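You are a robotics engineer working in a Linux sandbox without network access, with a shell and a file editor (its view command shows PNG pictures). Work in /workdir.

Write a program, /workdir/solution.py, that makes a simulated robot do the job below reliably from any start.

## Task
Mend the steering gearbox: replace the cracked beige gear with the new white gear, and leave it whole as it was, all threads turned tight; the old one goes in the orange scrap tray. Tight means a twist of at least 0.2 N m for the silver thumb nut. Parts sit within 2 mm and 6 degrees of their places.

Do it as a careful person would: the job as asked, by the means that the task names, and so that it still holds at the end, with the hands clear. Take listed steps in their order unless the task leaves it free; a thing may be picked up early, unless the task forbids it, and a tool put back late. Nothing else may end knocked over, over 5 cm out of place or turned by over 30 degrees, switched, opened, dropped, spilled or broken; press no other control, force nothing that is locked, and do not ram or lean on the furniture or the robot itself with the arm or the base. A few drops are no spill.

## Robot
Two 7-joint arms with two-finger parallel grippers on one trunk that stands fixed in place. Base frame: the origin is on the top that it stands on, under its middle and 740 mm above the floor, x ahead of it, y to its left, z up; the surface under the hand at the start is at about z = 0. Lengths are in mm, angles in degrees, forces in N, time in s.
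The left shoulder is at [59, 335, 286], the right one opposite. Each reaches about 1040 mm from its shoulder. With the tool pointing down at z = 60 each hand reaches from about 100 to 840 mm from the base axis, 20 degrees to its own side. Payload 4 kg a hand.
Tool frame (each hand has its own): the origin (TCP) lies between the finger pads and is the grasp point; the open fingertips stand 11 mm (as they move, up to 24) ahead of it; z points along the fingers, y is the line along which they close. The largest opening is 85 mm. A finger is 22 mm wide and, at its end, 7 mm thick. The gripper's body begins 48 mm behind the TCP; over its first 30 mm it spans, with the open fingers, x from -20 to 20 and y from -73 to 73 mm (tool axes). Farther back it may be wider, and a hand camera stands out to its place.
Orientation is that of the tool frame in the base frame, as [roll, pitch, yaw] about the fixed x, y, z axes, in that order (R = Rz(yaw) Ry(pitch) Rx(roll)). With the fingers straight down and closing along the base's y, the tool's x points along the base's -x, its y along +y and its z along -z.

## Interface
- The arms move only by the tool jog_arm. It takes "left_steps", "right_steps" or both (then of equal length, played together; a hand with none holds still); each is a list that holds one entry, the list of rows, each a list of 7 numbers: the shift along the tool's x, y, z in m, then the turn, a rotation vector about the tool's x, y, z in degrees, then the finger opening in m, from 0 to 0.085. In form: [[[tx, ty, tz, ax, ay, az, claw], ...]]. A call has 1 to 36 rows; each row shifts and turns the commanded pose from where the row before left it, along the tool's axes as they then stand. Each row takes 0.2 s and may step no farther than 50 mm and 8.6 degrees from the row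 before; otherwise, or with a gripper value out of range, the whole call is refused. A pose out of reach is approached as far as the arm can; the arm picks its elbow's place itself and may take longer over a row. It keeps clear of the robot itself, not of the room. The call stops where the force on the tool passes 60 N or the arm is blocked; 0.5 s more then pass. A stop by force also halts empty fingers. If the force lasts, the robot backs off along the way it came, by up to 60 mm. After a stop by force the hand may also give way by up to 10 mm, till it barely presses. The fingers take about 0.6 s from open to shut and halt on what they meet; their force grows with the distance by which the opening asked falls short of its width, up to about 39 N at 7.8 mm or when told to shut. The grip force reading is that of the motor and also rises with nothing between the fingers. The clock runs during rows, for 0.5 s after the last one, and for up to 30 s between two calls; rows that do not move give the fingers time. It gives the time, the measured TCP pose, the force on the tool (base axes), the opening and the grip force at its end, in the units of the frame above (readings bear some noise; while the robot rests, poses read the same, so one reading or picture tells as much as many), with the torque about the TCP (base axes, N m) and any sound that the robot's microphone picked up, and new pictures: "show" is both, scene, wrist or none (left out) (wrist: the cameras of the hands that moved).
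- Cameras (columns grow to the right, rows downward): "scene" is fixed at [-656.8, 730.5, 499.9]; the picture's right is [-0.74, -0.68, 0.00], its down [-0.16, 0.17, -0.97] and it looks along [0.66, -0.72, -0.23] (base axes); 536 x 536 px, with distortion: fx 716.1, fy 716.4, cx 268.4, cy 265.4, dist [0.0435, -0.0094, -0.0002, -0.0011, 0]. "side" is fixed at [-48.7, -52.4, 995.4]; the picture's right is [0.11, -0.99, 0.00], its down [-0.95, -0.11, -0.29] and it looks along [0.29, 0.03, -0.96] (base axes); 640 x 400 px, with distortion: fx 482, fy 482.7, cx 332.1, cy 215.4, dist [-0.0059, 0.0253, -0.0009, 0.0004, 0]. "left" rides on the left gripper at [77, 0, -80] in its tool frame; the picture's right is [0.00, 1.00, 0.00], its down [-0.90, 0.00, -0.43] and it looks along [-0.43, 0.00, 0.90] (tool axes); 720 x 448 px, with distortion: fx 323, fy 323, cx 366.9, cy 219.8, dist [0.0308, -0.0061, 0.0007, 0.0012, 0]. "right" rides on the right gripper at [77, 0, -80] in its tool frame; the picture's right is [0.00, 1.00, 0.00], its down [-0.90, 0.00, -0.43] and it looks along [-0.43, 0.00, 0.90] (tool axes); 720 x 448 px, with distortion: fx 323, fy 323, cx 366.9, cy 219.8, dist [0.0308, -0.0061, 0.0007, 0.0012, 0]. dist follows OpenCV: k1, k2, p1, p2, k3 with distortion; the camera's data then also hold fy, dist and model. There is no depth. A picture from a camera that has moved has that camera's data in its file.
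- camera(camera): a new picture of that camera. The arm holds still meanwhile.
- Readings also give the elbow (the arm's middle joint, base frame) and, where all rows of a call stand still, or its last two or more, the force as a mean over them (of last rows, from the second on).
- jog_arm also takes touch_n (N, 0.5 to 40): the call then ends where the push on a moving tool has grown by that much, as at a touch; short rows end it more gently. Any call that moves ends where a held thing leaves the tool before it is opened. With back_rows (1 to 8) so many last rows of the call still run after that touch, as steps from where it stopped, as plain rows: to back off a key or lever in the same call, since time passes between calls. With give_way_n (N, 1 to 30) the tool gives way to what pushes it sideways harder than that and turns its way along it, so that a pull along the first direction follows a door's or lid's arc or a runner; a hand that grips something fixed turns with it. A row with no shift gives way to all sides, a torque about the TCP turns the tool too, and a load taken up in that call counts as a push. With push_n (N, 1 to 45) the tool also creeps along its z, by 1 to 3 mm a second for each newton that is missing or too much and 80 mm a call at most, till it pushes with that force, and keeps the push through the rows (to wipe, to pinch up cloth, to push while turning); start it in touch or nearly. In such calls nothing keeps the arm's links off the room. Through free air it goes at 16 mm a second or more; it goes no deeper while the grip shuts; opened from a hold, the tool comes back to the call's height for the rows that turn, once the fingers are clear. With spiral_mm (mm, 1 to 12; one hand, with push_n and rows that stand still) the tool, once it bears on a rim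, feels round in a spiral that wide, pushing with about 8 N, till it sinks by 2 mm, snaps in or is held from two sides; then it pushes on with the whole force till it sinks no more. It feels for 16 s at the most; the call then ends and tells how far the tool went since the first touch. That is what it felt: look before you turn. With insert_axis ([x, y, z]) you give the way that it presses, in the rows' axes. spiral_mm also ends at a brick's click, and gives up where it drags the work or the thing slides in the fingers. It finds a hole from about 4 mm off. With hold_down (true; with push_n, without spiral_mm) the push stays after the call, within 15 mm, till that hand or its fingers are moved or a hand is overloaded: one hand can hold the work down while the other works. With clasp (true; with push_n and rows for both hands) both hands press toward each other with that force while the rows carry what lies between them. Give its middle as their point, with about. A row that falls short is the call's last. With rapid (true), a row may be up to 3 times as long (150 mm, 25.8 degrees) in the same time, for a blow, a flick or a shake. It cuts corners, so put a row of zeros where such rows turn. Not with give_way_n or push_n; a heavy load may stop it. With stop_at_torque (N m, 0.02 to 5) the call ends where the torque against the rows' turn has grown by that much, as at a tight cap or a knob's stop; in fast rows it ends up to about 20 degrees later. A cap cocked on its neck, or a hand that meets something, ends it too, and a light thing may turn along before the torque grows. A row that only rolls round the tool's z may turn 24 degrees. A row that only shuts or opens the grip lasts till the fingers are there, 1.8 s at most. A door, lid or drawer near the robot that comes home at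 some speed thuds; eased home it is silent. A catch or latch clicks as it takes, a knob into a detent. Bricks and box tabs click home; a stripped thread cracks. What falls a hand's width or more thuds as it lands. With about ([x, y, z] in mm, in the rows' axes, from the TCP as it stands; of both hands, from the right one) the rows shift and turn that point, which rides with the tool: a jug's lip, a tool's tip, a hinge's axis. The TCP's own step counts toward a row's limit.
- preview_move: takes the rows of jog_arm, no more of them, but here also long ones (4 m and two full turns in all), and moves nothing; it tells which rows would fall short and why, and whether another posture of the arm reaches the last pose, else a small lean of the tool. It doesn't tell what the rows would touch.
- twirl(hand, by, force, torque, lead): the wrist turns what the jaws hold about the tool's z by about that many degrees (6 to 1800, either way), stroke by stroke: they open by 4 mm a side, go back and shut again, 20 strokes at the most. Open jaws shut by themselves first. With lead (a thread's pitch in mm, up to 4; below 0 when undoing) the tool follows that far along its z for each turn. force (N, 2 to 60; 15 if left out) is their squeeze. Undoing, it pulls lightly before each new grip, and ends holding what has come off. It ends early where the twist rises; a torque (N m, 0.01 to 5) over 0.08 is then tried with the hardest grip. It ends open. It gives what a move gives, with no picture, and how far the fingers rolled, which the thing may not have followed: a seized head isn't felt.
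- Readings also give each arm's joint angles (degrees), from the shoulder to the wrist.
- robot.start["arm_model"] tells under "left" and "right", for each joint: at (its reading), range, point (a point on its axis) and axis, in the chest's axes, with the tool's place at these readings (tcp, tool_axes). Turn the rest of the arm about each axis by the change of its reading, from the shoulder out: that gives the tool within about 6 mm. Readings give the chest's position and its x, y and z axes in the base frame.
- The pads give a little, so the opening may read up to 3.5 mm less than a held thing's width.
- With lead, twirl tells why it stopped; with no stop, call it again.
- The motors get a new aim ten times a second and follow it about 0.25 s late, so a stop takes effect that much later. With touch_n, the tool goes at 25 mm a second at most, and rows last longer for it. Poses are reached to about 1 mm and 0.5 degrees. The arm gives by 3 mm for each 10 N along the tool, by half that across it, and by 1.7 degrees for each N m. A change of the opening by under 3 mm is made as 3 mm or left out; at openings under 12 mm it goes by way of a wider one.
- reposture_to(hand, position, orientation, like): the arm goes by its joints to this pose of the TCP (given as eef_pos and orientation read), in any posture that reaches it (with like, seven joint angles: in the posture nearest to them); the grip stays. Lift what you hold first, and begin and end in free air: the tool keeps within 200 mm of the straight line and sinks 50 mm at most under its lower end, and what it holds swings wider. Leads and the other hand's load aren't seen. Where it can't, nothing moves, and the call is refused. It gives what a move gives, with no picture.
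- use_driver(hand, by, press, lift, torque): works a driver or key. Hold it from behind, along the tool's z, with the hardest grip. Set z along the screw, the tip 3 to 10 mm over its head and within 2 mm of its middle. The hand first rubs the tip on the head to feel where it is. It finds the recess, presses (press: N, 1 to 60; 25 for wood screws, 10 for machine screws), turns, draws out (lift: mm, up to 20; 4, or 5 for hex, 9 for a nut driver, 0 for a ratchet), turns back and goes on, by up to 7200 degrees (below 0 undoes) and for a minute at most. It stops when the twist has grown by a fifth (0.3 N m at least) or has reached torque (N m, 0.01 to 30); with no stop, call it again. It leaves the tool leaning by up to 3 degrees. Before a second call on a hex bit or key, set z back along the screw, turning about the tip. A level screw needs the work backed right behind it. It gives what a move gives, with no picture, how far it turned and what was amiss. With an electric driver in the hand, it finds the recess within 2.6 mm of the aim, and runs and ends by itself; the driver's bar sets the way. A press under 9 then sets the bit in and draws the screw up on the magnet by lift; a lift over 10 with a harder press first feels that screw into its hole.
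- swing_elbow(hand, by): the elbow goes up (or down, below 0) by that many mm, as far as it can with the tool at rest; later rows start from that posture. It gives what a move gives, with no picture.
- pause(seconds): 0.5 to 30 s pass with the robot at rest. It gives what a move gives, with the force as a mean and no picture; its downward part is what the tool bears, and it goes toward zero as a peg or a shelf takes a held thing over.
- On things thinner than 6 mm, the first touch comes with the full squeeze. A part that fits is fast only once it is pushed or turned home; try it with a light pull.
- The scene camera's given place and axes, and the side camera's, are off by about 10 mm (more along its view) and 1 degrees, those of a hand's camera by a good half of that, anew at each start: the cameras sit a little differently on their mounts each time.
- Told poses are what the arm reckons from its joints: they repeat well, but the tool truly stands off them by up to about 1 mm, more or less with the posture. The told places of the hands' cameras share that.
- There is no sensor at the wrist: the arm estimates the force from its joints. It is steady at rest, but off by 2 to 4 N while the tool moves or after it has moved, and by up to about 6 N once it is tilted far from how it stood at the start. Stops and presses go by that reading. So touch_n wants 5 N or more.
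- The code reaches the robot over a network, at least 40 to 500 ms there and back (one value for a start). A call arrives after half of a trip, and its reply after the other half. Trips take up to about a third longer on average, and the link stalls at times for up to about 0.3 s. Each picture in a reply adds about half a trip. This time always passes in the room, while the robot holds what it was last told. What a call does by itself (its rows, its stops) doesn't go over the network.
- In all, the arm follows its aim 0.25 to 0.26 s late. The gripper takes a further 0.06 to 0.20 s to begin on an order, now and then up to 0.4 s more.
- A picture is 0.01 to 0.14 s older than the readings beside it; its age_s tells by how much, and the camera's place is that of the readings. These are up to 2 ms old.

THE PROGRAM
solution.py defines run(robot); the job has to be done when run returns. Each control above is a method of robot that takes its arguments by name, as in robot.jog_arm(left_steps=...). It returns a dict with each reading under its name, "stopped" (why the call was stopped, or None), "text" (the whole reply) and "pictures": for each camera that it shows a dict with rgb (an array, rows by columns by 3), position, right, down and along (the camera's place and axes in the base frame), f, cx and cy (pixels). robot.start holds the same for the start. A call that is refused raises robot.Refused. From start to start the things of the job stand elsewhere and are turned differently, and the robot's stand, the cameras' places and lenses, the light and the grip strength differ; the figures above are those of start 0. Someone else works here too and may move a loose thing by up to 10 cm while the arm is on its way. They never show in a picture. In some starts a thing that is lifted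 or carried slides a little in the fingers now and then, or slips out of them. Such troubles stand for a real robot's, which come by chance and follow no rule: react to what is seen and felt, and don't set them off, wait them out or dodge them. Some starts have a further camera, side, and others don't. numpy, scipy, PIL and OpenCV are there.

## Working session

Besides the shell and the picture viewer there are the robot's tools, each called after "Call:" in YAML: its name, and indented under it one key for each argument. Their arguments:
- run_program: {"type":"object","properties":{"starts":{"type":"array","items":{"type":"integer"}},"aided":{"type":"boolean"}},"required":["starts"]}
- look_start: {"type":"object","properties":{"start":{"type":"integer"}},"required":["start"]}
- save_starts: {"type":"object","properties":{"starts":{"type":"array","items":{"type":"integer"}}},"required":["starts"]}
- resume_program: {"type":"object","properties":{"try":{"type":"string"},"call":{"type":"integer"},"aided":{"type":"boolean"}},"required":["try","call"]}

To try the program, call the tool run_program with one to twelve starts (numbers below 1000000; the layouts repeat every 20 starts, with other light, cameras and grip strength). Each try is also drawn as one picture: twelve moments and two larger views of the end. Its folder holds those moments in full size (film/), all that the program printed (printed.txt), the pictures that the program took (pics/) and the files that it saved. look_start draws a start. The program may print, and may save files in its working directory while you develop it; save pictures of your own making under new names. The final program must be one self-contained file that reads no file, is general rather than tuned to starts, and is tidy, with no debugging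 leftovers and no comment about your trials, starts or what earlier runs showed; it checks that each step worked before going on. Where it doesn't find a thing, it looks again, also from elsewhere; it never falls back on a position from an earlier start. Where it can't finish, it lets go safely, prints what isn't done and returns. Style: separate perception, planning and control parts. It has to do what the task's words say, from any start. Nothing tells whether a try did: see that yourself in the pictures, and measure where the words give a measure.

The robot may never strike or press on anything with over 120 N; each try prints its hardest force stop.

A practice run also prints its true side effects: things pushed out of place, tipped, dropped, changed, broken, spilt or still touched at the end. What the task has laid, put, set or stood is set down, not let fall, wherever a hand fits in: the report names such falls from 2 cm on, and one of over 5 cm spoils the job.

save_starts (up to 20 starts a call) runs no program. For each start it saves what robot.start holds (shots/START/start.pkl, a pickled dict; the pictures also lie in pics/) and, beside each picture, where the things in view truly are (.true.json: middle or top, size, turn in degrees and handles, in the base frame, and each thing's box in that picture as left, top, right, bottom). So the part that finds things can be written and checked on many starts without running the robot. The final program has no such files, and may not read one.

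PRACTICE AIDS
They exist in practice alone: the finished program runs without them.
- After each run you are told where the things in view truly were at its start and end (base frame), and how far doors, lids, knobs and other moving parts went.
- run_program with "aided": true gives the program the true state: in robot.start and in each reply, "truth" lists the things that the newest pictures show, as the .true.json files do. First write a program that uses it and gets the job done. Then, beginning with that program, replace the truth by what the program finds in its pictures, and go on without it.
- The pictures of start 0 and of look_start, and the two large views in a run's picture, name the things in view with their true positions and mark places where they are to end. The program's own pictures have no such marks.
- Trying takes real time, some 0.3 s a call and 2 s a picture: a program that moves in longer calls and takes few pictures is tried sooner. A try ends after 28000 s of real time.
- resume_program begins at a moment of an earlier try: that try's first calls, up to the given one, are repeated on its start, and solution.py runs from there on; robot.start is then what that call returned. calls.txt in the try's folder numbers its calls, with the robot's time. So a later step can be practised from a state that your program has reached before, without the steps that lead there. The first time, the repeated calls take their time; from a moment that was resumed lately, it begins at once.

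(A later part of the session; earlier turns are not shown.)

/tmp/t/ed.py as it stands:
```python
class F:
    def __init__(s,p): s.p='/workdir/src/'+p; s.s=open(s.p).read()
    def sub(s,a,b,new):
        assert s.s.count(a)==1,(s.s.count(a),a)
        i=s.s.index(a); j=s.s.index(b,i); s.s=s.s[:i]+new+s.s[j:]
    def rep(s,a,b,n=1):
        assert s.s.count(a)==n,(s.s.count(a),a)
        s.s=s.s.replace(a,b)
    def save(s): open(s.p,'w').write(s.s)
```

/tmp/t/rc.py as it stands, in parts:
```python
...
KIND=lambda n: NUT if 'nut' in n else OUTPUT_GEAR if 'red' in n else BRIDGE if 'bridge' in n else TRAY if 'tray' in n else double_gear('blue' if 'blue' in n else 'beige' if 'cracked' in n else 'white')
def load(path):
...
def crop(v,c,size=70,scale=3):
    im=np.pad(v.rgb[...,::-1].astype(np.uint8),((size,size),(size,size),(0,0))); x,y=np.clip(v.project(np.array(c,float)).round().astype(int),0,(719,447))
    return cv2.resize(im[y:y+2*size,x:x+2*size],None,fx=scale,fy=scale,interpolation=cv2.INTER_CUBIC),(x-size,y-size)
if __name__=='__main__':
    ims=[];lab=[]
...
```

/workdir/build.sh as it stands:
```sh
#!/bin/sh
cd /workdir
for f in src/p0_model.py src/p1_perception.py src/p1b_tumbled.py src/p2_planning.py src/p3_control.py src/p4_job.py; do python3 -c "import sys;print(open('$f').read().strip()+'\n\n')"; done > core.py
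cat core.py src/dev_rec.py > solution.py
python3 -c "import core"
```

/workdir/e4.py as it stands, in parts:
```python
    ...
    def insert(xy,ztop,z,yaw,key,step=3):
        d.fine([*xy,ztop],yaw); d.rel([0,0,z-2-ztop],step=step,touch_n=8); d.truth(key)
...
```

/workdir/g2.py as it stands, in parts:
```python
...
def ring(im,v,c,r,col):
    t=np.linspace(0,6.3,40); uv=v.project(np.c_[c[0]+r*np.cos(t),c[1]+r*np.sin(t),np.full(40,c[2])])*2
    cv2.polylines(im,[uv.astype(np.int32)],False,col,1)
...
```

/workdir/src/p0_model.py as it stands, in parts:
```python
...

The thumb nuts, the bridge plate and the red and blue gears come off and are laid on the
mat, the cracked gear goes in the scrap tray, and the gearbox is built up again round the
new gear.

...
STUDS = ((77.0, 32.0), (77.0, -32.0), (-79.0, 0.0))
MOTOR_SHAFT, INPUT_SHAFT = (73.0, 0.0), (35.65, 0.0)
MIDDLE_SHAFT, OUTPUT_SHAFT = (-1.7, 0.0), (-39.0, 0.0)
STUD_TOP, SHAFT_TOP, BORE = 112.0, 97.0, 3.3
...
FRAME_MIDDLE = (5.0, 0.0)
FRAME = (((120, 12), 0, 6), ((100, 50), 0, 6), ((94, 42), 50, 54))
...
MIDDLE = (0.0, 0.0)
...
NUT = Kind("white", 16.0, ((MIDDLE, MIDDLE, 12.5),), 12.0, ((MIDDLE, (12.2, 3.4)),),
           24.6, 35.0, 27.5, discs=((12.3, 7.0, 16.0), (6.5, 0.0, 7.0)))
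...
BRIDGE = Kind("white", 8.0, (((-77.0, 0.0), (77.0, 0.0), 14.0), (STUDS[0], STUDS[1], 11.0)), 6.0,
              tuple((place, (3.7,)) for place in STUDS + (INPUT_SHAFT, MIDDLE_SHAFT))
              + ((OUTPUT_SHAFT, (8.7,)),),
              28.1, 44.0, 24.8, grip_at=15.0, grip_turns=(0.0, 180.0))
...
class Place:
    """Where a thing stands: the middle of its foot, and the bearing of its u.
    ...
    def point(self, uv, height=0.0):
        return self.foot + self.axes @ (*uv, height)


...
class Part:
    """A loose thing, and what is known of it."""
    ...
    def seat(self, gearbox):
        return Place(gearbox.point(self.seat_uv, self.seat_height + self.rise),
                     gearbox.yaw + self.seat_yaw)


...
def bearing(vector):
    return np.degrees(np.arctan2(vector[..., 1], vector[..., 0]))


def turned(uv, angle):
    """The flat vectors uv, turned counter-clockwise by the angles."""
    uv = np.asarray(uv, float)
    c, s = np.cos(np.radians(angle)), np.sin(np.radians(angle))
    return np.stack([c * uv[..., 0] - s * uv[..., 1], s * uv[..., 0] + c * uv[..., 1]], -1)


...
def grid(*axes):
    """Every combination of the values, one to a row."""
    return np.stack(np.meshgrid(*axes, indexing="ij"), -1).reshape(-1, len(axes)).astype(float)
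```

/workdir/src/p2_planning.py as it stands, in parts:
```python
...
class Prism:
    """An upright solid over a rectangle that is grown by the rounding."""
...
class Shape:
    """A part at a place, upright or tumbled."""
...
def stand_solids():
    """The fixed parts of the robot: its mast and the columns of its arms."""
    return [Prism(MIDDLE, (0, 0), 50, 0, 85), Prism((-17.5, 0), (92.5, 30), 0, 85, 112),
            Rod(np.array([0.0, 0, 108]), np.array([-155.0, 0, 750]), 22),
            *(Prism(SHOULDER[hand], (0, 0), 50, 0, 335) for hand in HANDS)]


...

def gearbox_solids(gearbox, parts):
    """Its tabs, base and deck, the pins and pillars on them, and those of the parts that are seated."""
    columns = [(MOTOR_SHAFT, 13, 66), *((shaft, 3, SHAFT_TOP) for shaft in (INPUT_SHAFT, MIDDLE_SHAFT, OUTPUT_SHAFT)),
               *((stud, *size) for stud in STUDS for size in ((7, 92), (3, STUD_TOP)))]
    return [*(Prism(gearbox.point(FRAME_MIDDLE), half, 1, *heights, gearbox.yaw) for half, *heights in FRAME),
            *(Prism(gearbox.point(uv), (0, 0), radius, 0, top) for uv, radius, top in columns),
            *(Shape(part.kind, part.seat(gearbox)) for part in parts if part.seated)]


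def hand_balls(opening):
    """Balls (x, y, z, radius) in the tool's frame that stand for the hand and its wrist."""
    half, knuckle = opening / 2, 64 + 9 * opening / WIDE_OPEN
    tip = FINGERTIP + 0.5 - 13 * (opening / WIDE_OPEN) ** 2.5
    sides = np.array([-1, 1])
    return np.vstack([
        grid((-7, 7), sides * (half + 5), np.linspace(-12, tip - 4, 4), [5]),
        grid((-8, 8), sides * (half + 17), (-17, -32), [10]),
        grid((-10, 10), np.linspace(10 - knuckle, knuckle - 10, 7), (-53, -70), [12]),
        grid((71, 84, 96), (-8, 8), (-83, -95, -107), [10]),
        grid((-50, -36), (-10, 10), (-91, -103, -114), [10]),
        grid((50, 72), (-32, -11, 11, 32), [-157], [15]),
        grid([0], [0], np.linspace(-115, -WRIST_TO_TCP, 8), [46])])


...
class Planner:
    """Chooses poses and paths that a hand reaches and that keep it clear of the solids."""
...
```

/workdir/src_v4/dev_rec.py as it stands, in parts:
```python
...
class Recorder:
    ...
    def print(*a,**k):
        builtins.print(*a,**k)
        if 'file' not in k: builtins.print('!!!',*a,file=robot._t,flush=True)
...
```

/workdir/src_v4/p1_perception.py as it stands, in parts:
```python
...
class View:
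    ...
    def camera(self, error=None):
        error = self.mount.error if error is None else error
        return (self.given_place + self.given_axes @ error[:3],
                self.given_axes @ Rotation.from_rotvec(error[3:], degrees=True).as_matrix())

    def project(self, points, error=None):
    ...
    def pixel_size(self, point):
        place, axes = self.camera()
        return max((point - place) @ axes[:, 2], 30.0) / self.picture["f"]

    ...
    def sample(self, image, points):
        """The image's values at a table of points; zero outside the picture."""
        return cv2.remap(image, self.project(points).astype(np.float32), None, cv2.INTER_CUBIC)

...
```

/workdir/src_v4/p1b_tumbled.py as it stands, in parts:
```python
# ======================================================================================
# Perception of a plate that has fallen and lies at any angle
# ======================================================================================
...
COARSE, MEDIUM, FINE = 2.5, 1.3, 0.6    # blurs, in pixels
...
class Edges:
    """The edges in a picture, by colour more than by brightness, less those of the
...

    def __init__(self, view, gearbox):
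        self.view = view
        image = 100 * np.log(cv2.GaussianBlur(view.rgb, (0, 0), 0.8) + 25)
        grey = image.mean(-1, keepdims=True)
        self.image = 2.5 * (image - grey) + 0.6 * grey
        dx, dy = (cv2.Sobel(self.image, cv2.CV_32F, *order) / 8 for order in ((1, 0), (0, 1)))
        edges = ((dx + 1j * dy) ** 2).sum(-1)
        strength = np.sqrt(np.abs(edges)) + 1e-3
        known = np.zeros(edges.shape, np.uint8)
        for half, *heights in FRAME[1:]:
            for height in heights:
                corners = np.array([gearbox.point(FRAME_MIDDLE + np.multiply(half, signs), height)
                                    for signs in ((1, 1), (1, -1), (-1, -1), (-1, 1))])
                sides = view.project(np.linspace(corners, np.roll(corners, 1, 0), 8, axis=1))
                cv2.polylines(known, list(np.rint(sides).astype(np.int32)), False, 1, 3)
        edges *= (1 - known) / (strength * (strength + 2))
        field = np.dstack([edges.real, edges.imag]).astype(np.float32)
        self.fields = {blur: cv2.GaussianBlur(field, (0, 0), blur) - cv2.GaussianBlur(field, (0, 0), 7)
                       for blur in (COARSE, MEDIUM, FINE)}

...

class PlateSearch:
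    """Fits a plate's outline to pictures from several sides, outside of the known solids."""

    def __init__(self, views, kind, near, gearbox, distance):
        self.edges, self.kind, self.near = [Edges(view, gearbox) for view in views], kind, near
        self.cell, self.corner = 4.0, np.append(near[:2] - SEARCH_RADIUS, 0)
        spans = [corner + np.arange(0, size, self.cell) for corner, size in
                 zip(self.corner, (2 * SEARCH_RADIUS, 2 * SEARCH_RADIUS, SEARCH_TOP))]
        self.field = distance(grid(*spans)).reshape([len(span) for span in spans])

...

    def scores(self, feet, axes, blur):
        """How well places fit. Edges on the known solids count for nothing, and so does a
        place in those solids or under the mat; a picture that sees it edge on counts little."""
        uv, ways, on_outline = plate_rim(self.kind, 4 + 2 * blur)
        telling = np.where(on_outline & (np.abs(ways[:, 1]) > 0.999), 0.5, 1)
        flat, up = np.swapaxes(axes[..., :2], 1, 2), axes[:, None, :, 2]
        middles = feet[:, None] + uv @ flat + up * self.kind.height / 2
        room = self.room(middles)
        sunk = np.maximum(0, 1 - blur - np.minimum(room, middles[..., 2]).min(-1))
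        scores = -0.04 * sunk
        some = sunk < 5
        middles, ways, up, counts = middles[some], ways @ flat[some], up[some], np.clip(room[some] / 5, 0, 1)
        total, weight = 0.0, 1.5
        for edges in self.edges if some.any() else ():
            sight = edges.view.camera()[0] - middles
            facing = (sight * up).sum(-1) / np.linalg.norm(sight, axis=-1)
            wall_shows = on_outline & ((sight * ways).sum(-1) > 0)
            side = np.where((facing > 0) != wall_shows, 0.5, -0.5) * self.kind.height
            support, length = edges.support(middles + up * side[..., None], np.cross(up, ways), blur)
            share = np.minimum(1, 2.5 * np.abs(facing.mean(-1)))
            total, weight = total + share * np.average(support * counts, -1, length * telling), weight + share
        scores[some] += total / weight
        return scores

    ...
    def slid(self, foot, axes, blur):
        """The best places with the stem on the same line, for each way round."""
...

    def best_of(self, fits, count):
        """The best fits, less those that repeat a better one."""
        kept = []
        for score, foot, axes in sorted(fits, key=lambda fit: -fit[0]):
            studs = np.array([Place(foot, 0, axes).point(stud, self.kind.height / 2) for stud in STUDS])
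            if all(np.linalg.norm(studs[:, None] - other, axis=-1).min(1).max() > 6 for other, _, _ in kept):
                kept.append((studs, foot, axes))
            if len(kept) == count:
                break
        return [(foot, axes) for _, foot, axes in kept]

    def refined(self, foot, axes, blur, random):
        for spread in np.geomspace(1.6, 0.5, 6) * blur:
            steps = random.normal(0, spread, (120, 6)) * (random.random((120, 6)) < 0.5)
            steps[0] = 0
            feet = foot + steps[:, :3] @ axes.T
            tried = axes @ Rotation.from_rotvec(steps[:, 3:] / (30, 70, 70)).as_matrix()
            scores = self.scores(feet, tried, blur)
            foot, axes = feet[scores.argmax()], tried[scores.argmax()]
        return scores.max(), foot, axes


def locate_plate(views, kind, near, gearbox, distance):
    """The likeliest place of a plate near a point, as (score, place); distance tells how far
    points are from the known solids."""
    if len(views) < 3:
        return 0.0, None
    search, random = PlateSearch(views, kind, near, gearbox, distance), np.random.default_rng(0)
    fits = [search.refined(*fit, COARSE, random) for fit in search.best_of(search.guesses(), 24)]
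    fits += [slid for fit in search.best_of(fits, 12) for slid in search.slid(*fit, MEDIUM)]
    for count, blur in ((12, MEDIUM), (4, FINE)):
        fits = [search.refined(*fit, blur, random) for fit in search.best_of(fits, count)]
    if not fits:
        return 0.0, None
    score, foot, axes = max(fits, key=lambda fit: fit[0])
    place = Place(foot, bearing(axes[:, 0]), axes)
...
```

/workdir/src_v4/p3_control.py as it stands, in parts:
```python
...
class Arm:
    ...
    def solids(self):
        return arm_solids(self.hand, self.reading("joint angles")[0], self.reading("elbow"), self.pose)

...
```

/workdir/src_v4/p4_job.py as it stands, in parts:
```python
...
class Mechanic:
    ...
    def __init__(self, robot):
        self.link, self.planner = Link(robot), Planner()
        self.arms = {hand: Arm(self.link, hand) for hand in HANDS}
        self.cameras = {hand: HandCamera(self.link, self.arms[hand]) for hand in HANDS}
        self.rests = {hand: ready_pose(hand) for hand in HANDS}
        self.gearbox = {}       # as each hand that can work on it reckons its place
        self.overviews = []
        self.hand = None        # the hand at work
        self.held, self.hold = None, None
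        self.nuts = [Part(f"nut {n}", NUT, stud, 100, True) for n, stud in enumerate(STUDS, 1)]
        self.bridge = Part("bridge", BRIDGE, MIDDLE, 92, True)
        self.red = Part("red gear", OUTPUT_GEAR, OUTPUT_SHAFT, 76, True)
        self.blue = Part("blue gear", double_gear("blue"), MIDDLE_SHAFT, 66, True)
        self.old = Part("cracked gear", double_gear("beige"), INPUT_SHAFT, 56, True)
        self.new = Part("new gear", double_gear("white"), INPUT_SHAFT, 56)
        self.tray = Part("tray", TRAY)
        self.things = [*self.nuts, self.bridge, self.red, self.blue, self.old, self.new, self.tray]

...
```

View /workdir/v/a.png

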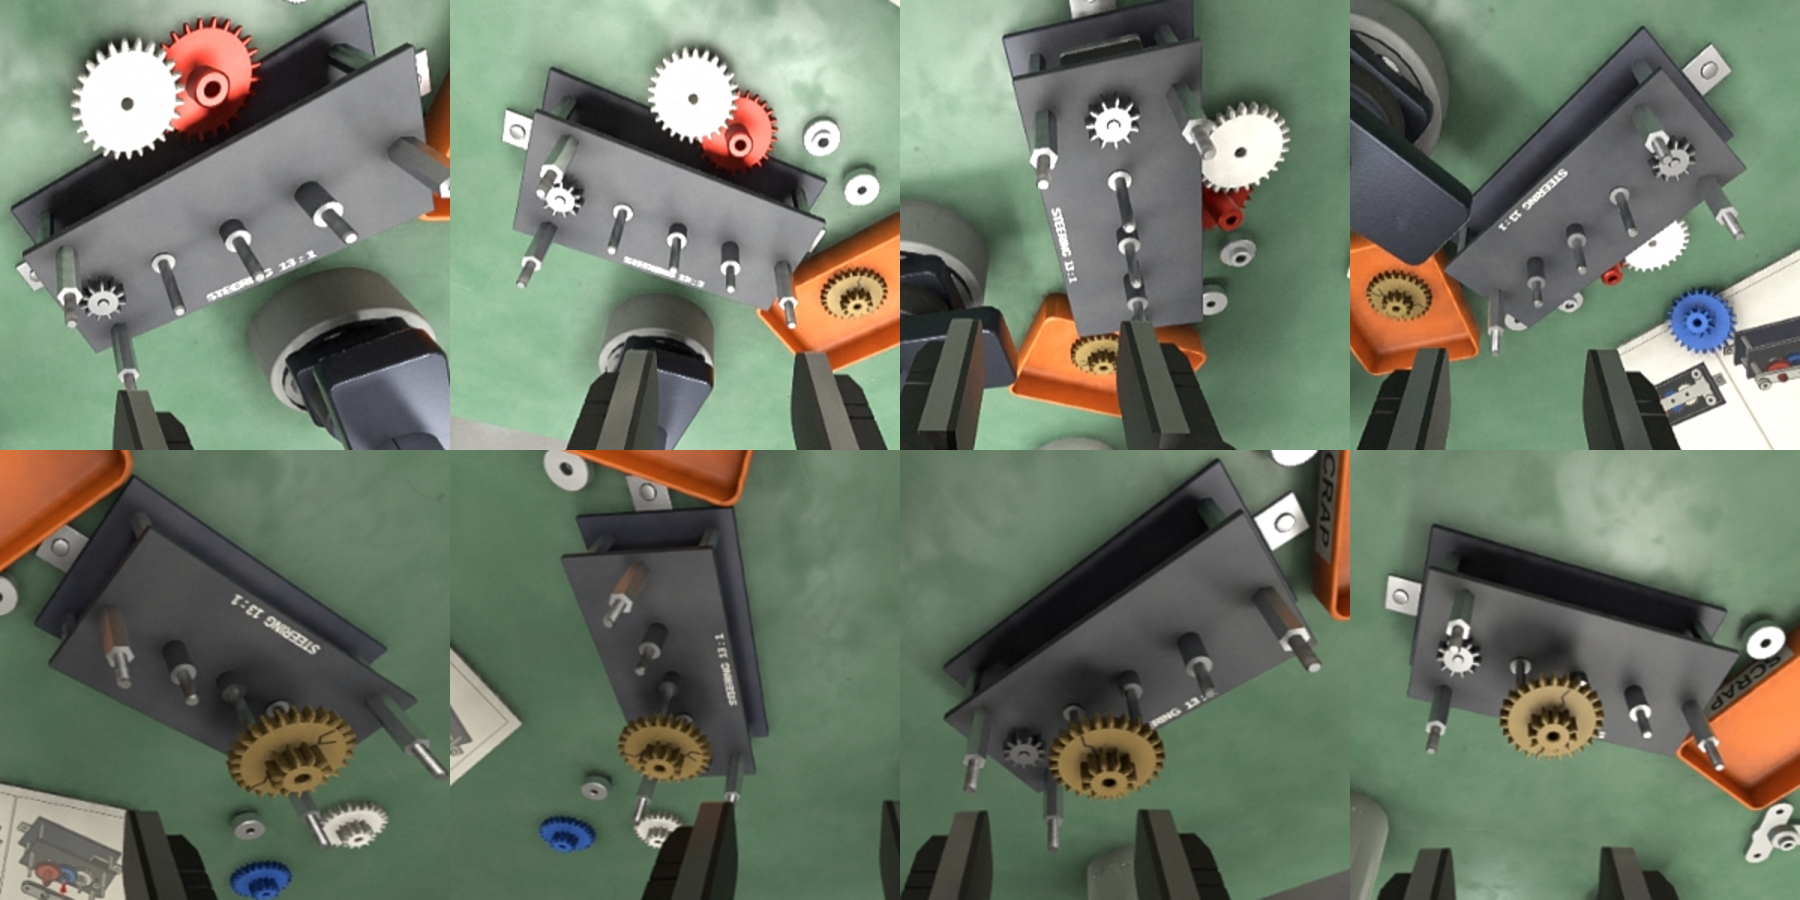

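```bash
cd /workdir && cat > /tmp/t/e3.py <<'E'
import sys; sys.path.insert(0,'/tmp/t')
from ed import F
f=F('p2_planning.py')
f.sub('def gearbox_solids(','def hand_balls(','''def gearbox_solids(gearbox, parts):
    """Its tabs, base and deck, what stands between and on them, and the parts that are seated."""
    shafts = ((INPUT_SHAFT, 56), (MIDDLE_SHAFT, 66), (OUTPUT_SHAFT, 76))
    columns = [(MOTOR_SHAFT, 13, 66), (MOTOR_SHAFT, 28, 50),
               *((post, 6, 50) for post in FRAME_MIDDLE + grid((-86, 86), (-34, 34))),
               *((shaft, *size) for shaft, collar in shafts for size in ((6, collar), (3, SHAFT_TOP))),
               *((stud, *size) for stud in STUDS for size in ((7, 92), (3, STUD_TOP)))]
    return [*(Prism(gearbox.point(FRAME_MIDDLE), half, 1, *heights, gearbox.yaw) for half, *heights in FRAME),
            *(Prism(gearbox.point(uv), (0, 0), radius, 0, top) for uv, radius, top in columns),
            *(Shape(part.kind, part.seat(gearbox)) for part in parts if part.seated)]


''')
f.save()
f=F('p1b_tumbled.py')
f.rep("# Perception of a plate that has fallen","# Perception of a part that has fallen")
f.rep('''        field = np.dstack([edges.real, edges.imag]).astype(np.float32)
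''','''        self.strength = np.abs(edges).astype(np.float32)
        field = np.dstack([edges.real, edges.imag]).astype(np.float32)
''')
i=f.s.index('class PlateSearch:'); old=f.s[i:]
cut=lambda a,b: old[old.index(a):old.index(b)]
f.s=f.s[:i]+'''class Search:
    """Fits a part to pictures from several sides, outside of the known solids; distance tells
    how far points are from those. A fit is (score, foot, axes)."""
    levers = ()     # how far the part's edges move, roughly, for a radian about each axis
    points = ()     # in its own frame, that tell its places apart

'''+cut('    def __init__(self, views, kind, near','    def scores(')+'''    def best_of(self, fits, count):
        """The places of the best fits, less those that repeat a better one."""
        kept = []
        for score, foot, axes in sorted(fits, key=lambda fit: -fit[0]):
            points = foot + self.points @ axes.T
            if all(np.linalg.norm(points[:, None] - other, axis=-1).min(1).max() > 6 for other, _, _ in kept):
                kept.append((points, foot, axes))
            if len(kept) == count:
                break
        return [(foot, axes) for _, foot, axes in kept]

    def refined(self, foot, axes, blur):
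        middle = np.array([0, 0, self.kind.height / 2])
        for spread in np.geomspace(1.6, 0.5, 6) * blur:
            steps = self.random.normal(0, spread, (120, 6)) * (self.random.random((120, 6)) < 0.5)
            steps[0] = 0
            tried = axes @ Rotation.from_rotvec(steps[:, 3:] / self.levers).as_matrix()
            feet = foot + (middle + steps[:, :3]) @ axes.T - tried @ middle
            scores = self.scores(feet, tried, blur)
            foot, axes = feet[scores.argmax()], tried[scores.argmax()]
        return scores.max(), foot, axes

    def best_fit(self):
        fits = self.rough_fits()
        for count, blur in ((12, MEDIUM), (4, FINE)):
            fits = [self.refined(*place, blur) for place in self.best_of(fits, count)]
        return max(fits, key=lambda fit: fit[0], default=(0.0, None, None))


class PlateSearch(Search):
    """Finds the bridge by its outline and holes, beginning with its long, straight sides."""
    levers = (30, 70, 70)
    points = np.insert(STUDS, 2, BRIDGE.height / 2, axis=1)

'''+cut('    def scores(','    def best_of(')+'''    def rough_fits(self):
        fits = [self.refined(*place, COARSE) for place in self.best_of(self.guesses(), 24)]
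        return fits + [fit for place in self.best_of(fits, 12) for fit in self.slid(*place, MEDIUM)]


class DiscSearch(Search):
    """Finds a gear or a nut by its colour, its rims, its teeth and its bore."""
    points = np.array([(0, 0, 0), (0, 0, -20)])

    def __init__(self, views, kind, *more):
        super().__init__(views, kind, *more)
        self.levers = (kind.radius, kind.radius, np.inf)
        self.masks = [cv2.GaussianBlur(view.mask(kind.colour), (0, 0), 1.5) for view in views]
        toothed = {height: radius for _, radius, height in kind.teeth}
        rings = [(BORE, 0.0, -1, 0, 0), (BORE, kind.height, 1, 0, 0)]
        for number, (radius, bottom, top) in enumerate(kind.discs):
            for height, face in ((bottom, -1), (top, 1)):
                bare = number == 0 or height in (0, kind.height)
                rings.append((toothed.get(top, radius), height, face * bare, 1 + number, top in toothed))
        self.rings = np.array([(*ring, angle) for ring in rings
                               for angle in np.linspace(0, 360, 6 + int(ring[0] * 0.8), endpoint=False)])

    def scores(self, feet, axes, blur):
        """How well places fit. A point of a ring counts where its face or its wall is turned
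        to the camera, unless the widest disc hides it; teeth have edges across the ring."""
        radius, height, face, disc, toothed, angle = self.rings.T
        out = np.insert(turned((1, 0), angle), 2, 0, axis=1)
        own = radius[:, None] * out + np.outer(height, (0, 0, 1))
        points, ways = feet[:, None] + own @ np.swapaxes(axes, 1, 2), np.where(toothed[:, None], out, np.cross(out, (0, 0, 1)))
        room = self.room(points)
        sunk = np.maximum(0, -blur - np.minimum(room, points[..., 2]).min(-1))
        widest, bottom, top = self.kind.discs[0]
        body = feet[:, None] + np.column_stack([0.7 * own[disc > 0, :2], own[disc > 0, 2]]) @ np.swapaxes(axes, 1, 2)
        total = colour = 0.0
        for edges, mask in zip(self.edges, self.masks):
            sight = (edges.view.camera()[0] - feet)[:, None] @ axes - own
            shows = (sight[..., 2] * face > 0) | (disc > 0) & ((sight * out).sum(-1) > 0)
            share = ((bottom + top) / 2 - height) / sight[..., 2]
            shows &= (disc == 1) | (share < 0) | (np.linalg.norm((own + share[..., None] * sight)[..., :2], axis=-1) > widest)
            support, length = edges.support(points, ways @ np.swapaxes(axes, 1, 2), blur)
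            total += np.average(support * np.clip(room / 4, 0, 1), -1, length * shows + 1e-6)
            colour += edges.view.sample(mask, body).mean(-1)
        return (total + CW * colour) / len(self.edges) - 0.04 * sunk

    def middles(self):
        """Points where the pictures agree on a patch of the part's size, edgy and of its colour."""
        size = self.kind.radius
        cells = self.corner + self.cell * np.argwhere(self.field > 3)
        cells = cells[(cells[:, 2] > 5) & ((cells[:, 2] < size + 30) | (self.room(cells) < size + 2))]
        likeness = np.zeros(self.field.shape)
        for edges, mask in zip(self.edges, self.masks):
            sigma = 0.6 * size / edges.view.pixel_size(self.near)
            image = edges.strength + MW * mask
            patches = cv2.GaussianBlur(image, (0, 0), sigma) - 0.7 * cv2.GaussianBlur(image, (0, 0), 2 * sigma)
            rows = np.resize(cells, (1 + len(cells) // 1000, 1000, 3))
            likeness[tuple(np.rint((cells - self.corner) / self.cell).astype(int).T)] += np.sqrt(
                np.maximum(0, edges.view.sample(patches, rows).ravel()[:len(cells)]))
        tops = np.argwhere((likeness > 0) & (likeness == ndimage.maximum_filter(likeness, 1 + 2 * int(size / 12))))
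        return self.corner + self.cell * tops[np.argsort(-likeness[tuple(tops.T)])[:NM]]

    def guesses(self):
        count = 150
        tilts = np.column_stack([np.degrees(np.arccos(np.linspace(1, -1, count))), 137.5 * np.arange(count)])
        axes = Rotation.from_euler("yz", tilts, degrees=True).as_matrix()
        for middle in self.middles():
            for rise in (-0.3, 0, 0.3):
                feet = middle + (0, 0, rise * self.kind.radius) - axes[:, :, 2] * np.mean(self.kind.discs[0][1:])
                scores = self.scores(feet, axes, COARSE)
                yield from ((scores[i], feet[i], axes[i]) for i in np.argsort(-scores)[:4])

    def rough_fits(self):
        return [self.refined(*place, COARSE) for place in self.best_of(self.guesses(), 30)]


CW, MW, NM = 0.1, 0.5, 30


def locate(views, kind, near, gearbox, distance):
    """The likeliest place of a part near a point, however it lies, as (score, place)."""
    if len(views) < 3:
        return 0.0, None
    score, foot, axes = (DiscSearch if kind.is_round else PlateSearch)(views, kind, near, gearbox, distance).best_fit()
    if foot is None:
        return 0.0, None
    place = Place(foot, bearing(axes[:, 0]), axes)
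    heights = [place.point(uv, kind.height / 2)[2] for uv, _ in kind.marks]
    if not kind.is_round and max(heights) < kind.height / 2 + 3:
        place = Place(place.point(MIDDLE, kind.height / 2) * (1, 1, 0), place.yaw)
    return score, place
'''
f.rep('''        self.cell, self.corner = 4.0''','''        self.random = np.random.default_rng(0)
        self.cell, self.corner = 4.0''')
f.save()
E
python3 /tmp/t/e3.py && ./build.sh && cat > /tmp/t/r1.py <<'E'
from rc import *
import os,core
from multiprocessing import Pool
SEATS={'bridge':(MIDDLE,92),'red gear':(OUTPUT_SHAFT,76),'blue gear':(MIDDLE_SHAFT,66),'cracked gear':(INPUT_SHAFT,56),'new gear':(INPUT_SHAFT,56),**{f'nut {i+1}':(s,100) for i,s in enumerate(STUDS)}}
def planner(d):
    P=Planner(); P.solids={'g':gearbox_solids(d['box'],[Part(n,KIND(n),*SEATS[n],True) for n in d['seated']]),'s':stand_solids()}
    for n,f,y in d['others']:
        if 'nut' in n and 'nut' in d['name']: P.solids[n]=[Shape(NUT,Place(f,y))]
    return P
def true_fit(d,S):
    t=d['true']; k=d['kind']; A=Rotation.from_euler('yz',[(t['tilt'],a) for a in range(0,360,10)],degrees=True).as_matrix(); F=np.array(t['centre'])-A[:,:,2]*k.height/2
    s=S.scores(F,A,MEDIUM); i=s.argmax(); s0=S.scores(F[i:i+1],A[i:i+1],FINE)[0]; fit=S.refined(F[i],A[i],FINE)
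    return s0,fit,(F[i],A[i])
def show(d,places):
    ims=[]; k=d['kind']
    for v in d['V']:
        im,o=crop(v,d['true']['centre'],int(k.radius*2.2),int(110/k.radius/1.1)); sc=int(110/k.radius/1.1)
        for (f,A),col in zip(places,((255,0,255),(0,255,255))):
            for r,b,t in (*k.discs,(BORE,0,k.height)):
                for h in (b,t):
                    for p in v.project(f+np.insert(turned((r,0),np.arange(0,360,10)),2,h,axis=1)@A.T): cv2.circle(im,tuple(((p-o+.5)*sc).astype(int).tolist()),1,col,-1)
        ims.append(im)
    return ims
def one(path):
    cv2.setNumThreads(1); d=load(path); t=d['true']; k=d['kind']; tag=path.split('start')[1].replace('round','')[:-4]
    if len(d['V'])<3 or not t: return f'{tag} {d["name"]} views {len(d["V"])} truth {t}'
    t0=time.time(); S=DiscSearch(d['V'],k,d['near'],d['box'],planner(d).distance); M=S.middles(); S.middles=lambda:M
    s,f,A=S.best_fit(); dt=time.time()-t0
    s0,(s1,f1,A1),(ft,At)=true_fit(d,S); dm=np.linalg.norm(M-(ft+At[:,2]*np.mean(k.discs[0][1:])),axis=1); close=np.flatnonzero(dm<0.6*k.radius)
    mid=lambda f,A:f+A[:,2]*k.height/2; tilt=lambda A:np.degrees(np.arccos(np.clip(A[2,2],-1,1)))
    e=np.linalg.norm(mid(f,A)-t['centre']); ea=np.degrees(np.arccos(np.clip(A[:,2]@A1[:,2],-1,1)))
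    return f"{tag:7} {d['name'][:7]:7} n{len(d['V'])} z{t['centre'][2]:3.0f} t{t['tilt']:3} off{np.hypot(*(t['centre']-d['near'])[:2]):4.0f} rank {close[0] if len(close) else -1:2} d{dm[close[0]] if len(close) else 0:4.1f} true {s0:.2f}>{s1:.2f} e{np.linalg.norm(mid(f1,A1)-t['centre']):.1f} found {s:.2f} e{e:5.1f} dz{mid(f,A)[2]-t['centre'][2]:5.1f} t{tilt(A):4.0f} {dt:.0f}s {'BAD' if e>3 or ea>15 else ''}"
if __name__=='__main__':
    paths=sorted(p for p in glob.glob('/workdir/runs/0*/round*.pkl') if len(sys.argv)<2 or any(a in p.replace('round','') for a in sys.argv[1:]))
    with Pool(2) as P:
        for r in P.imap(one,paths): print(r,flush=True)
E
cd /tmp/t && OMP_NUM_THREADS=1 timeout 570 python3 r1.py
```

```text
40/109  nut 1   n5 z  8 t  0 off  28 rank  0 d 1.4 true 0.68>0.70 e1.0 found 0.70 e  1.6 dz  1.0 t   6 6s 
40/276  blue ge n5 z 10 t  0 off  29 rank  0 d 4.9 true 0.17>0.29 e1.6 found 0.28 e  1.7 dz  0.1 t 177 7s BAD
40/359  blue ge n5 z 81 t146 off  79 rank  0 d 9.9 true 0.18>0.28 e1.3 found 0.20 e 13.1 dz 11.7 t  51 6s BAD
42/134  nut 1   n5 z114 t  0 off   1 rank  0 d 2.6 true 0.66>0.68 e0.4 found 0.68 e  0.5 dz  0.5 t   1 5s 
42/207  nut 2   n5 z108 t180 off  30 rank  1 d 6.0 true 0.37>0.40 e1.0 found 0.40 e  1.7 dz  0.7 t 174 6s 
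42/268  nut 3   n5 z  8 t  0 off  61 rank  0 d 4.9 true 0.64>0.65 e0.9 found 0.65 e  1.1 dz  1.0 t   2 6s 
42/351  cracked n5 z107 t  0 off  58 rank  0 d 3.7 true 0.27>0.29 e0.4 found 0.25 e  3.3 dz -0.7 t 154 7s BAD
43/181  nut 1   n5 z  8 t180 off  60 rank  0 d 4.4 true 0.65>0.66 e0.3 found 0.66 e  0.4 dz  0.3 t 176 6s 
43/267  nut 2   n5 z 10 t 50 off  32 rank -1 d 0.0 true 0.35>0.39 e0.9 found 0.43 e 89.4 dz  0.9 t 171 6s BAD
43/327  nut 3   n5 z  8 t180 off  27 rank  0 d 4.0 true 0.62>0.66 e1.0 found 0.66 e  1.0 dz  0.3 t 178 6s 
43/374  red gea n5 z 17 t  0 off   2 rank  0 d 4.6 true 0.35>0.38 e0.8 found 0.34 e  1.2 dz  1.1 t   2 6s 
43/425  cracked n5 z 10 t180 off 256 rank -1 d 0.0 true -0.03>-0.02 e0.4 found 0.19 e303.2 dz117.0 t  56 6s BAD
44/159  nut 2   n5 z 13 t 90 off  80 rank  0 d 4.7 true 0.40>0.45 e1.2 found 0.44 e  0.9 dz  0.8 t  86 5s 
44/392  blue ge n5 z 10 t  0 off   1 rank  0 d 4.2 true 0.26>0.28 e0.6 found 0.25 e  0.6 dz -0.5 t 179 7s BAD
44/466  red gea n5 z 17 t  0 off 187 rank 25 d 5.5 true 0.12>0.13 e0.4 found 0.21 e362.5 dz 57.7 t  89 6s BAD
44/559  nut 3   n5 z 13 t 90 off 260 rank -1 d 0.0 true 0.24>0.26 e1.5 found 0.70 e224.4 dz -4.7 t   8 5s BAD
46/145  nut 1   n5 z 10 t 50 off  44 rank  1 d 4.2 true 0.47>0.56 e0.8 found 0.56 e  1.1 dz  0.8 t  44 5s 
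46/203  nut 2   n5 z 10 t 50 off   9 rank  0 d 4.4 true 0.52>0.59 e1.6 found 0.59 e  1.6 dz  0.8 t  54 5s 
46/270  nut 3   n5 z  8 t  0 off   1 rank  0 d 1.5 true 0.72>0.72 e0.3 found 0.72 e  0.7 dz  0.6 t   6 5s 
46/309  red gea n5 z 17 t  0 off  89 rank  0 d 8.2 true 0.35>0.39 e1.0 found 0.39 e  1.2 dz -0.0 t   1 6s 
46/343  blue ge n5 z 10 t  0 off   3 rank  0 d 4.3 true 0.30>0.32 e0.8 found 0.31 e  0.8 dz -0.0 t 177 6s BAD
46/367  cracked n5 z 66 t  0 off   1 rank  1 d 6.5 true 0.19>0.24 e1.1 found 0.19 e  5.2 dz  5.2 t  11 6s BAD
47/116  nut 1   n5 z  8 t  0 off  36 rank  1 d 1.5 true 0.70>0.72 e0.8 found 0.72 e  1.0 dz  0.1 t   6 5s 
47/182  nut 2   n5 z  8 t  0 off   0 rank  1 d 0.7 true 0.65>0.71 e1.3 found 0.71 e  1.6 dz  0.7 t   5 5s 
47/248  nut 3   n5 z 13 t 90 off 195 rank 17 d 3.1 true 0.28>0.35 e1.6 found 0.33 e  5.3 dz  0.8 t 170 5s BAD
47/318  red gea n5 z 16 t128 off  45 rank  0 d12.9 true 0.14>0.20 e1.3 found 0.23 e 19.8 dz 14.3 t  59 6s BAD
48/176  nut 1   n5 z114 t  0 off   0 rank -1 d 0.0 true 0.55>0.59 e0.7 found 0.59 e  0.9 dz  0.1 t   2 5s 
48/287  nut 2   n5 z  8 t  0 off 143 rank -1 d 0.0 true 0.44>0.50 e0.7 found 0.50 e  0.7 dz  0.3 t   7 5s 
48/364  nut 3   n5 z114 t  0 off   1 rank  3 d 6.7 true 0.58>0.61 e0.8 found 0.60 e  0.9 dz  0.2 t   1 5s 
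48/446  blue ge n5 z 67 t164 off  51 rank  0 d 6.0 true 0.25>0.29 e0.9 found 0.20 e157.4 dz-40.5 t 134 7s BAD
49/262  red gea n5 z 17 t  0 off  74 rank  0 d 4.1 true 0.17>0.21 e1.3 found 0.17 e174.9 dz 10.6 t  82 7s BAD
49/290  blue ge n5 z 10 t  0 off   3 rank  0 d 5.1 true 0.07>0.10 e0.9 found 0.14 e199.3 dz 15.0 t  45 9s BAD
49/385  red gea n5 z 17 t  0 off 123 rank  0 d 5.5 true 0.14>0.24 e2.8 found 0.23 e  2.3 dz -0.1 t   1 8s 
49/602  nut 1   n5 z 13 t 77 off  58 rank  0 d 3.4 true 0.28>0.37 e3.0 found 0.43 e  4.6 dz  4.4 t 168 8s BAD
50/110  nut 1   n5 z 10 t 50 off   2 rank  0 d 6.4 true 0.50>0.58 e1.9 found 0.59 e  2.0 dz  1.4 t  52 6s 
50/174  nut 2   n5 z  8 t  0 off   1 rank  0 d 0.7 true 0.69>0.71 e1.4 found 0.71 e  1.2 dz  1.1 t   5 7s 
50/273  red gea n5 z 17 t  0 off  82 rank  0 d 4.9 true 0.22>0.25 e0.6 found 0.24 e  1.1 dz  1.0 t   2 9s 
50/295  blue ge n5 z 76 t  0 off   0 rank  0 d 6.5 true 0.14>0.17 e0.8 found 0.20 e  7.3 dz  5.0 t 114 8s BAD
50/364  new gea n5 z 28 t 56 off 115 rank  0 d 6.4 true 0.11>0.16 e1.5 found 0.18 e173.2 dz 76.2 t  28 9s BAD
51/111  nut 1   n5 z  8 t180 off  94 rank  0 d 4.1 true 0.61>0.63 e1.4 found 0.64 e  1.2 dz  0.7 t 176 9s 
51/172  nut 2   n5 z  8 t  0 off   4 rank  0 d 0.8 true 0.65>0.69 e1.4 found 0.70 e  2.0 dz  1.2 t   8 8s 
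51/234  nut 3   n5 z  8 t  0 off  69 rank  1 d 1.3 true 0.66>0.67 e0.8 found 0.68 e  1.3 dz  1.1 t   4 9s 
51/282  red gea n5 z 22 t 11 off 103 rank  0 d16.4 true 0.19>0.28 e1.4 found 0.23 e  6.0 dz  0.1 t  14 8s BAD
51/310  blue ge n5 z 27 t 50 off 111 rank  0 d 5.5 true 0.07>0.08 e0.4 found 0.18 e269.8 dz  0.1 t 134 11s BAD
51/364  new gea n5 z 11 t177 off  75 rank -1 d 0.0 true 0.35>0.37 e0.8 found 0.18 e 94.7 dz 61.9 t 174 12s BAD
53/180  nut 1   n5 z114 t  0 off   0 rank -1 d 0.0 true 0.52>0.56 e0.8 found 0.41 e157.2 dz-100.1 t 161 9s BAD
53/337  nut 3   n5 z114 t  0 off   1 rank  0 d 6.5 true 0.60>0.61 e0.4 found 0.60 e  0.5 dz -0.2 t   2 9s 
53/449  cracked n5 z 14 t  0 off   5 rank  0 d 2.5 true 0.28>0.33 e2.2 found 0.29 e  2.7 dz -2.4 t 175 11s BAD
53/475  new gea n5 z 10 t  0 off  54 rank  0 d 5.5 true 0.32>0.34 e0.8 found 0.28 e  1.7 dz -0.4 t 179 11s BAD
53/655  nut 2   n5 z 10 t 50 off   6 rank  0 d 6.6 true 0.39>0.52 e2.4 found 0.52 e  2.3 dz  1.7 t  50 8s 
```

```bash
cd /workdir && cat > /tmp/t/e4.py <<'E'
import sys; sys.path.insert(0,'/tmp/t')
from ed import F
f=F('p1b_tumbled.py')
f.rep("    def __init__(self, view, gearbox):\n        self.view = view\n        image = 100 * np.log(cv2.GaussianBlur(view.rgb, (0, 0), 0.8) + 25)","    def __init__(self, view, gearbox, smoothing):\n        self.view = view\n        image = 100 * np.log(cv2.GaussianBlur(view.rgb, (0, 0), smoothing) + 25)")
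f.rep("[Edges(view, gearbox) for view in views], kind, near","[Edges(view, gearbox, SM if kind.teeth else 0.8) for view in views], kind, near")
f.rep("np.where(toothed[:, None], out, np.cross(out, (0, 0, 1)))","np.cross(out, (0, 0, 1))")
f.rep("CW, MW, NM = 0.1, 0.5, 30","import os\nCW, MW, NM, SM = eval(os.environ.get('P','0.3,0.5,30,2.2'))")
f.save()
E
python3 /tmp/t/e4.py && ./build.sh && cd /tmp/t && python3 - <<'E'
s=open('r1.py').read()
s=s.replace("    with Pool(2)","    W=os.environ.get('W','')\n    paths=[p for p in paths if W in pickle.load(open(p,'rb'))['name']]\n    with Pool(2)")
open('r1.py','w').write(s)
E
W=gear OMP_NUM_THREADS=1 timeout 570 python3 r1.py
```

```text
40/276  blue ge n5 z 10 t  0 off  29 rank  0 d 4.9 true 0.65>0.67 e1.6 found 0.67 e  1.9 dz  1.0 t   1 7s 
40/359  blue ge n5 z 81 t146 off  79 rank  0 d14.9 true 0.52>0.54 e1.1 found 0.44 e 12.9 dz 11.1 t  36 8s BAD
42/351  cracked n5 z107 t  0 off  58 rank  0 d 4.8 true 0.49>0.51 e1.3 found 0.50 e 11.4 dz-11.3 t 172 8s BAD
43/374  red gea n5 z 17 t  0 off   2 rank  0 d 4.6 true 0.67>0.68 e0.9 found 0.67 e  0.9 dz  0.1 t   1 8s 
43/425  cracked n5 z 10 t180 off 256 rank -1 d 0.0 true 0.27>0.28 e1.1 found 0.15 e341.5 dz 10.4 t 122 7s BAD
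44/392  blue ge n5 z 10 t  0 off   1 rank  0 d 4.2 true 0.65>0.65 e0.6 found 0.65 e  0.8 dz  0.6 t   2 8s 
44/466  red gea n5 z 17 t  0 off 187 rank 20 d 5.5 true 0.26>0.27 e0.5 found 0.26 e  1.9 dz  0.6 t   3 7s 
46/309  red gea n5 z 17 t  0 off  89 rank  0 d 8.2 true 0.53>0.55 e0.8 found 0.54 e  1.8 dz  1.6 t   5 7s 
46/343  blue ge n5 z 10 t  0 off   3 rank  0 d 4.3 true 0.63>0.64 e1.5 found 0.63 e  1.5 dz  1.3 t   2 8s 
46/367  cracked n5 z 66 t  0 off   1 rank  1 d 6.5 true 0.42>0.50 e2.5 found 0.50 e  2.4 dz  2.2 t   1 8s 
47/318  red gea n5 z 16 t128 off  45 rank  0 d12.9 true 0.50>0.56 e0.5 found 0.38 e  9.0 dz  4.3 t   9 7s BAD
48/446  blue ge n5 z 67 t164 off  51 rank  0 d 3.2 true 0.56>0.58 e1.5 found 0.61 e  2.0 dz -0.5 t 170 7s 
49/262  red gea n5 z 17 t  0 off  74 rank  0 d 4.1 true 0.63>0.65 e1.5 found 0.65 e  0.8 dz  0.4 t   2 8s 
49/290  blue ge n5 z 10 t  0 off   3 rank  0 d 5.1 true 0.62>0.65 e1.4 found 0.64 e  1.5 dz  1.0 t   1 7s 
49/385  red gea n5 z 17 t  0 off 123 rank  0 d 5.5 true 0.55>0.61 e2.5 found 0.61 e  2.5 dz  0.3 t   2 8s 
50/273  red gea n5 z 17 t  0 off  82 rank  0 d 4.9 true 0.64>0.65 e0.5 found 0.65 e  0.6 dz  0.6 t   3 7s 
50/295  blue ge n5 z 76 t  0 off   0 rank  0 d 6.5 true 0.48>0.50 e1.4 found 0.50 e  2.7 dz  2.4 t   2 7s 
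50/364  new gea n5 z 28 t 56 off 115 rank  0 d 9.9 true 0.54>0.58 e1.8 found 0.57 e  1.9 dz  1.3 t  60 7s 
51/282  red gea n5 z 22 t 11 off 103 rank  0 d16.4 true 0.44>0.47 e0.7 found 0.47 e  1.1 dz -0.2 t   5 7s 
51/310  blue ge n5 z 27 t 50 off 111 rank  0 d 2.6 true 0.50>0.51 e1.2 found 0.51 e  1.9 dz  1.5 t  50 7s 
51/364  new gea n5 z 11 t177 off  75 rank -1 d 0.0 true 0.56>0.57 e0.2 found 0.46 e 17.1 dz 16.9 t   9 7s BAD
53/449  cracked n5 z 14 t  0 off   5 rank  0 d 2.5 true 0.61>0.61 e0.6 found 0.62 e  0.6 dz -0.3 t   0 8s 
53/475  new gea n5 z 10 t  0 off  54 rank  0 d 5.5 true 0.52>0.53 e0.5 found 0.51 e  2.4 dz  1.5 t   4 8s 
```

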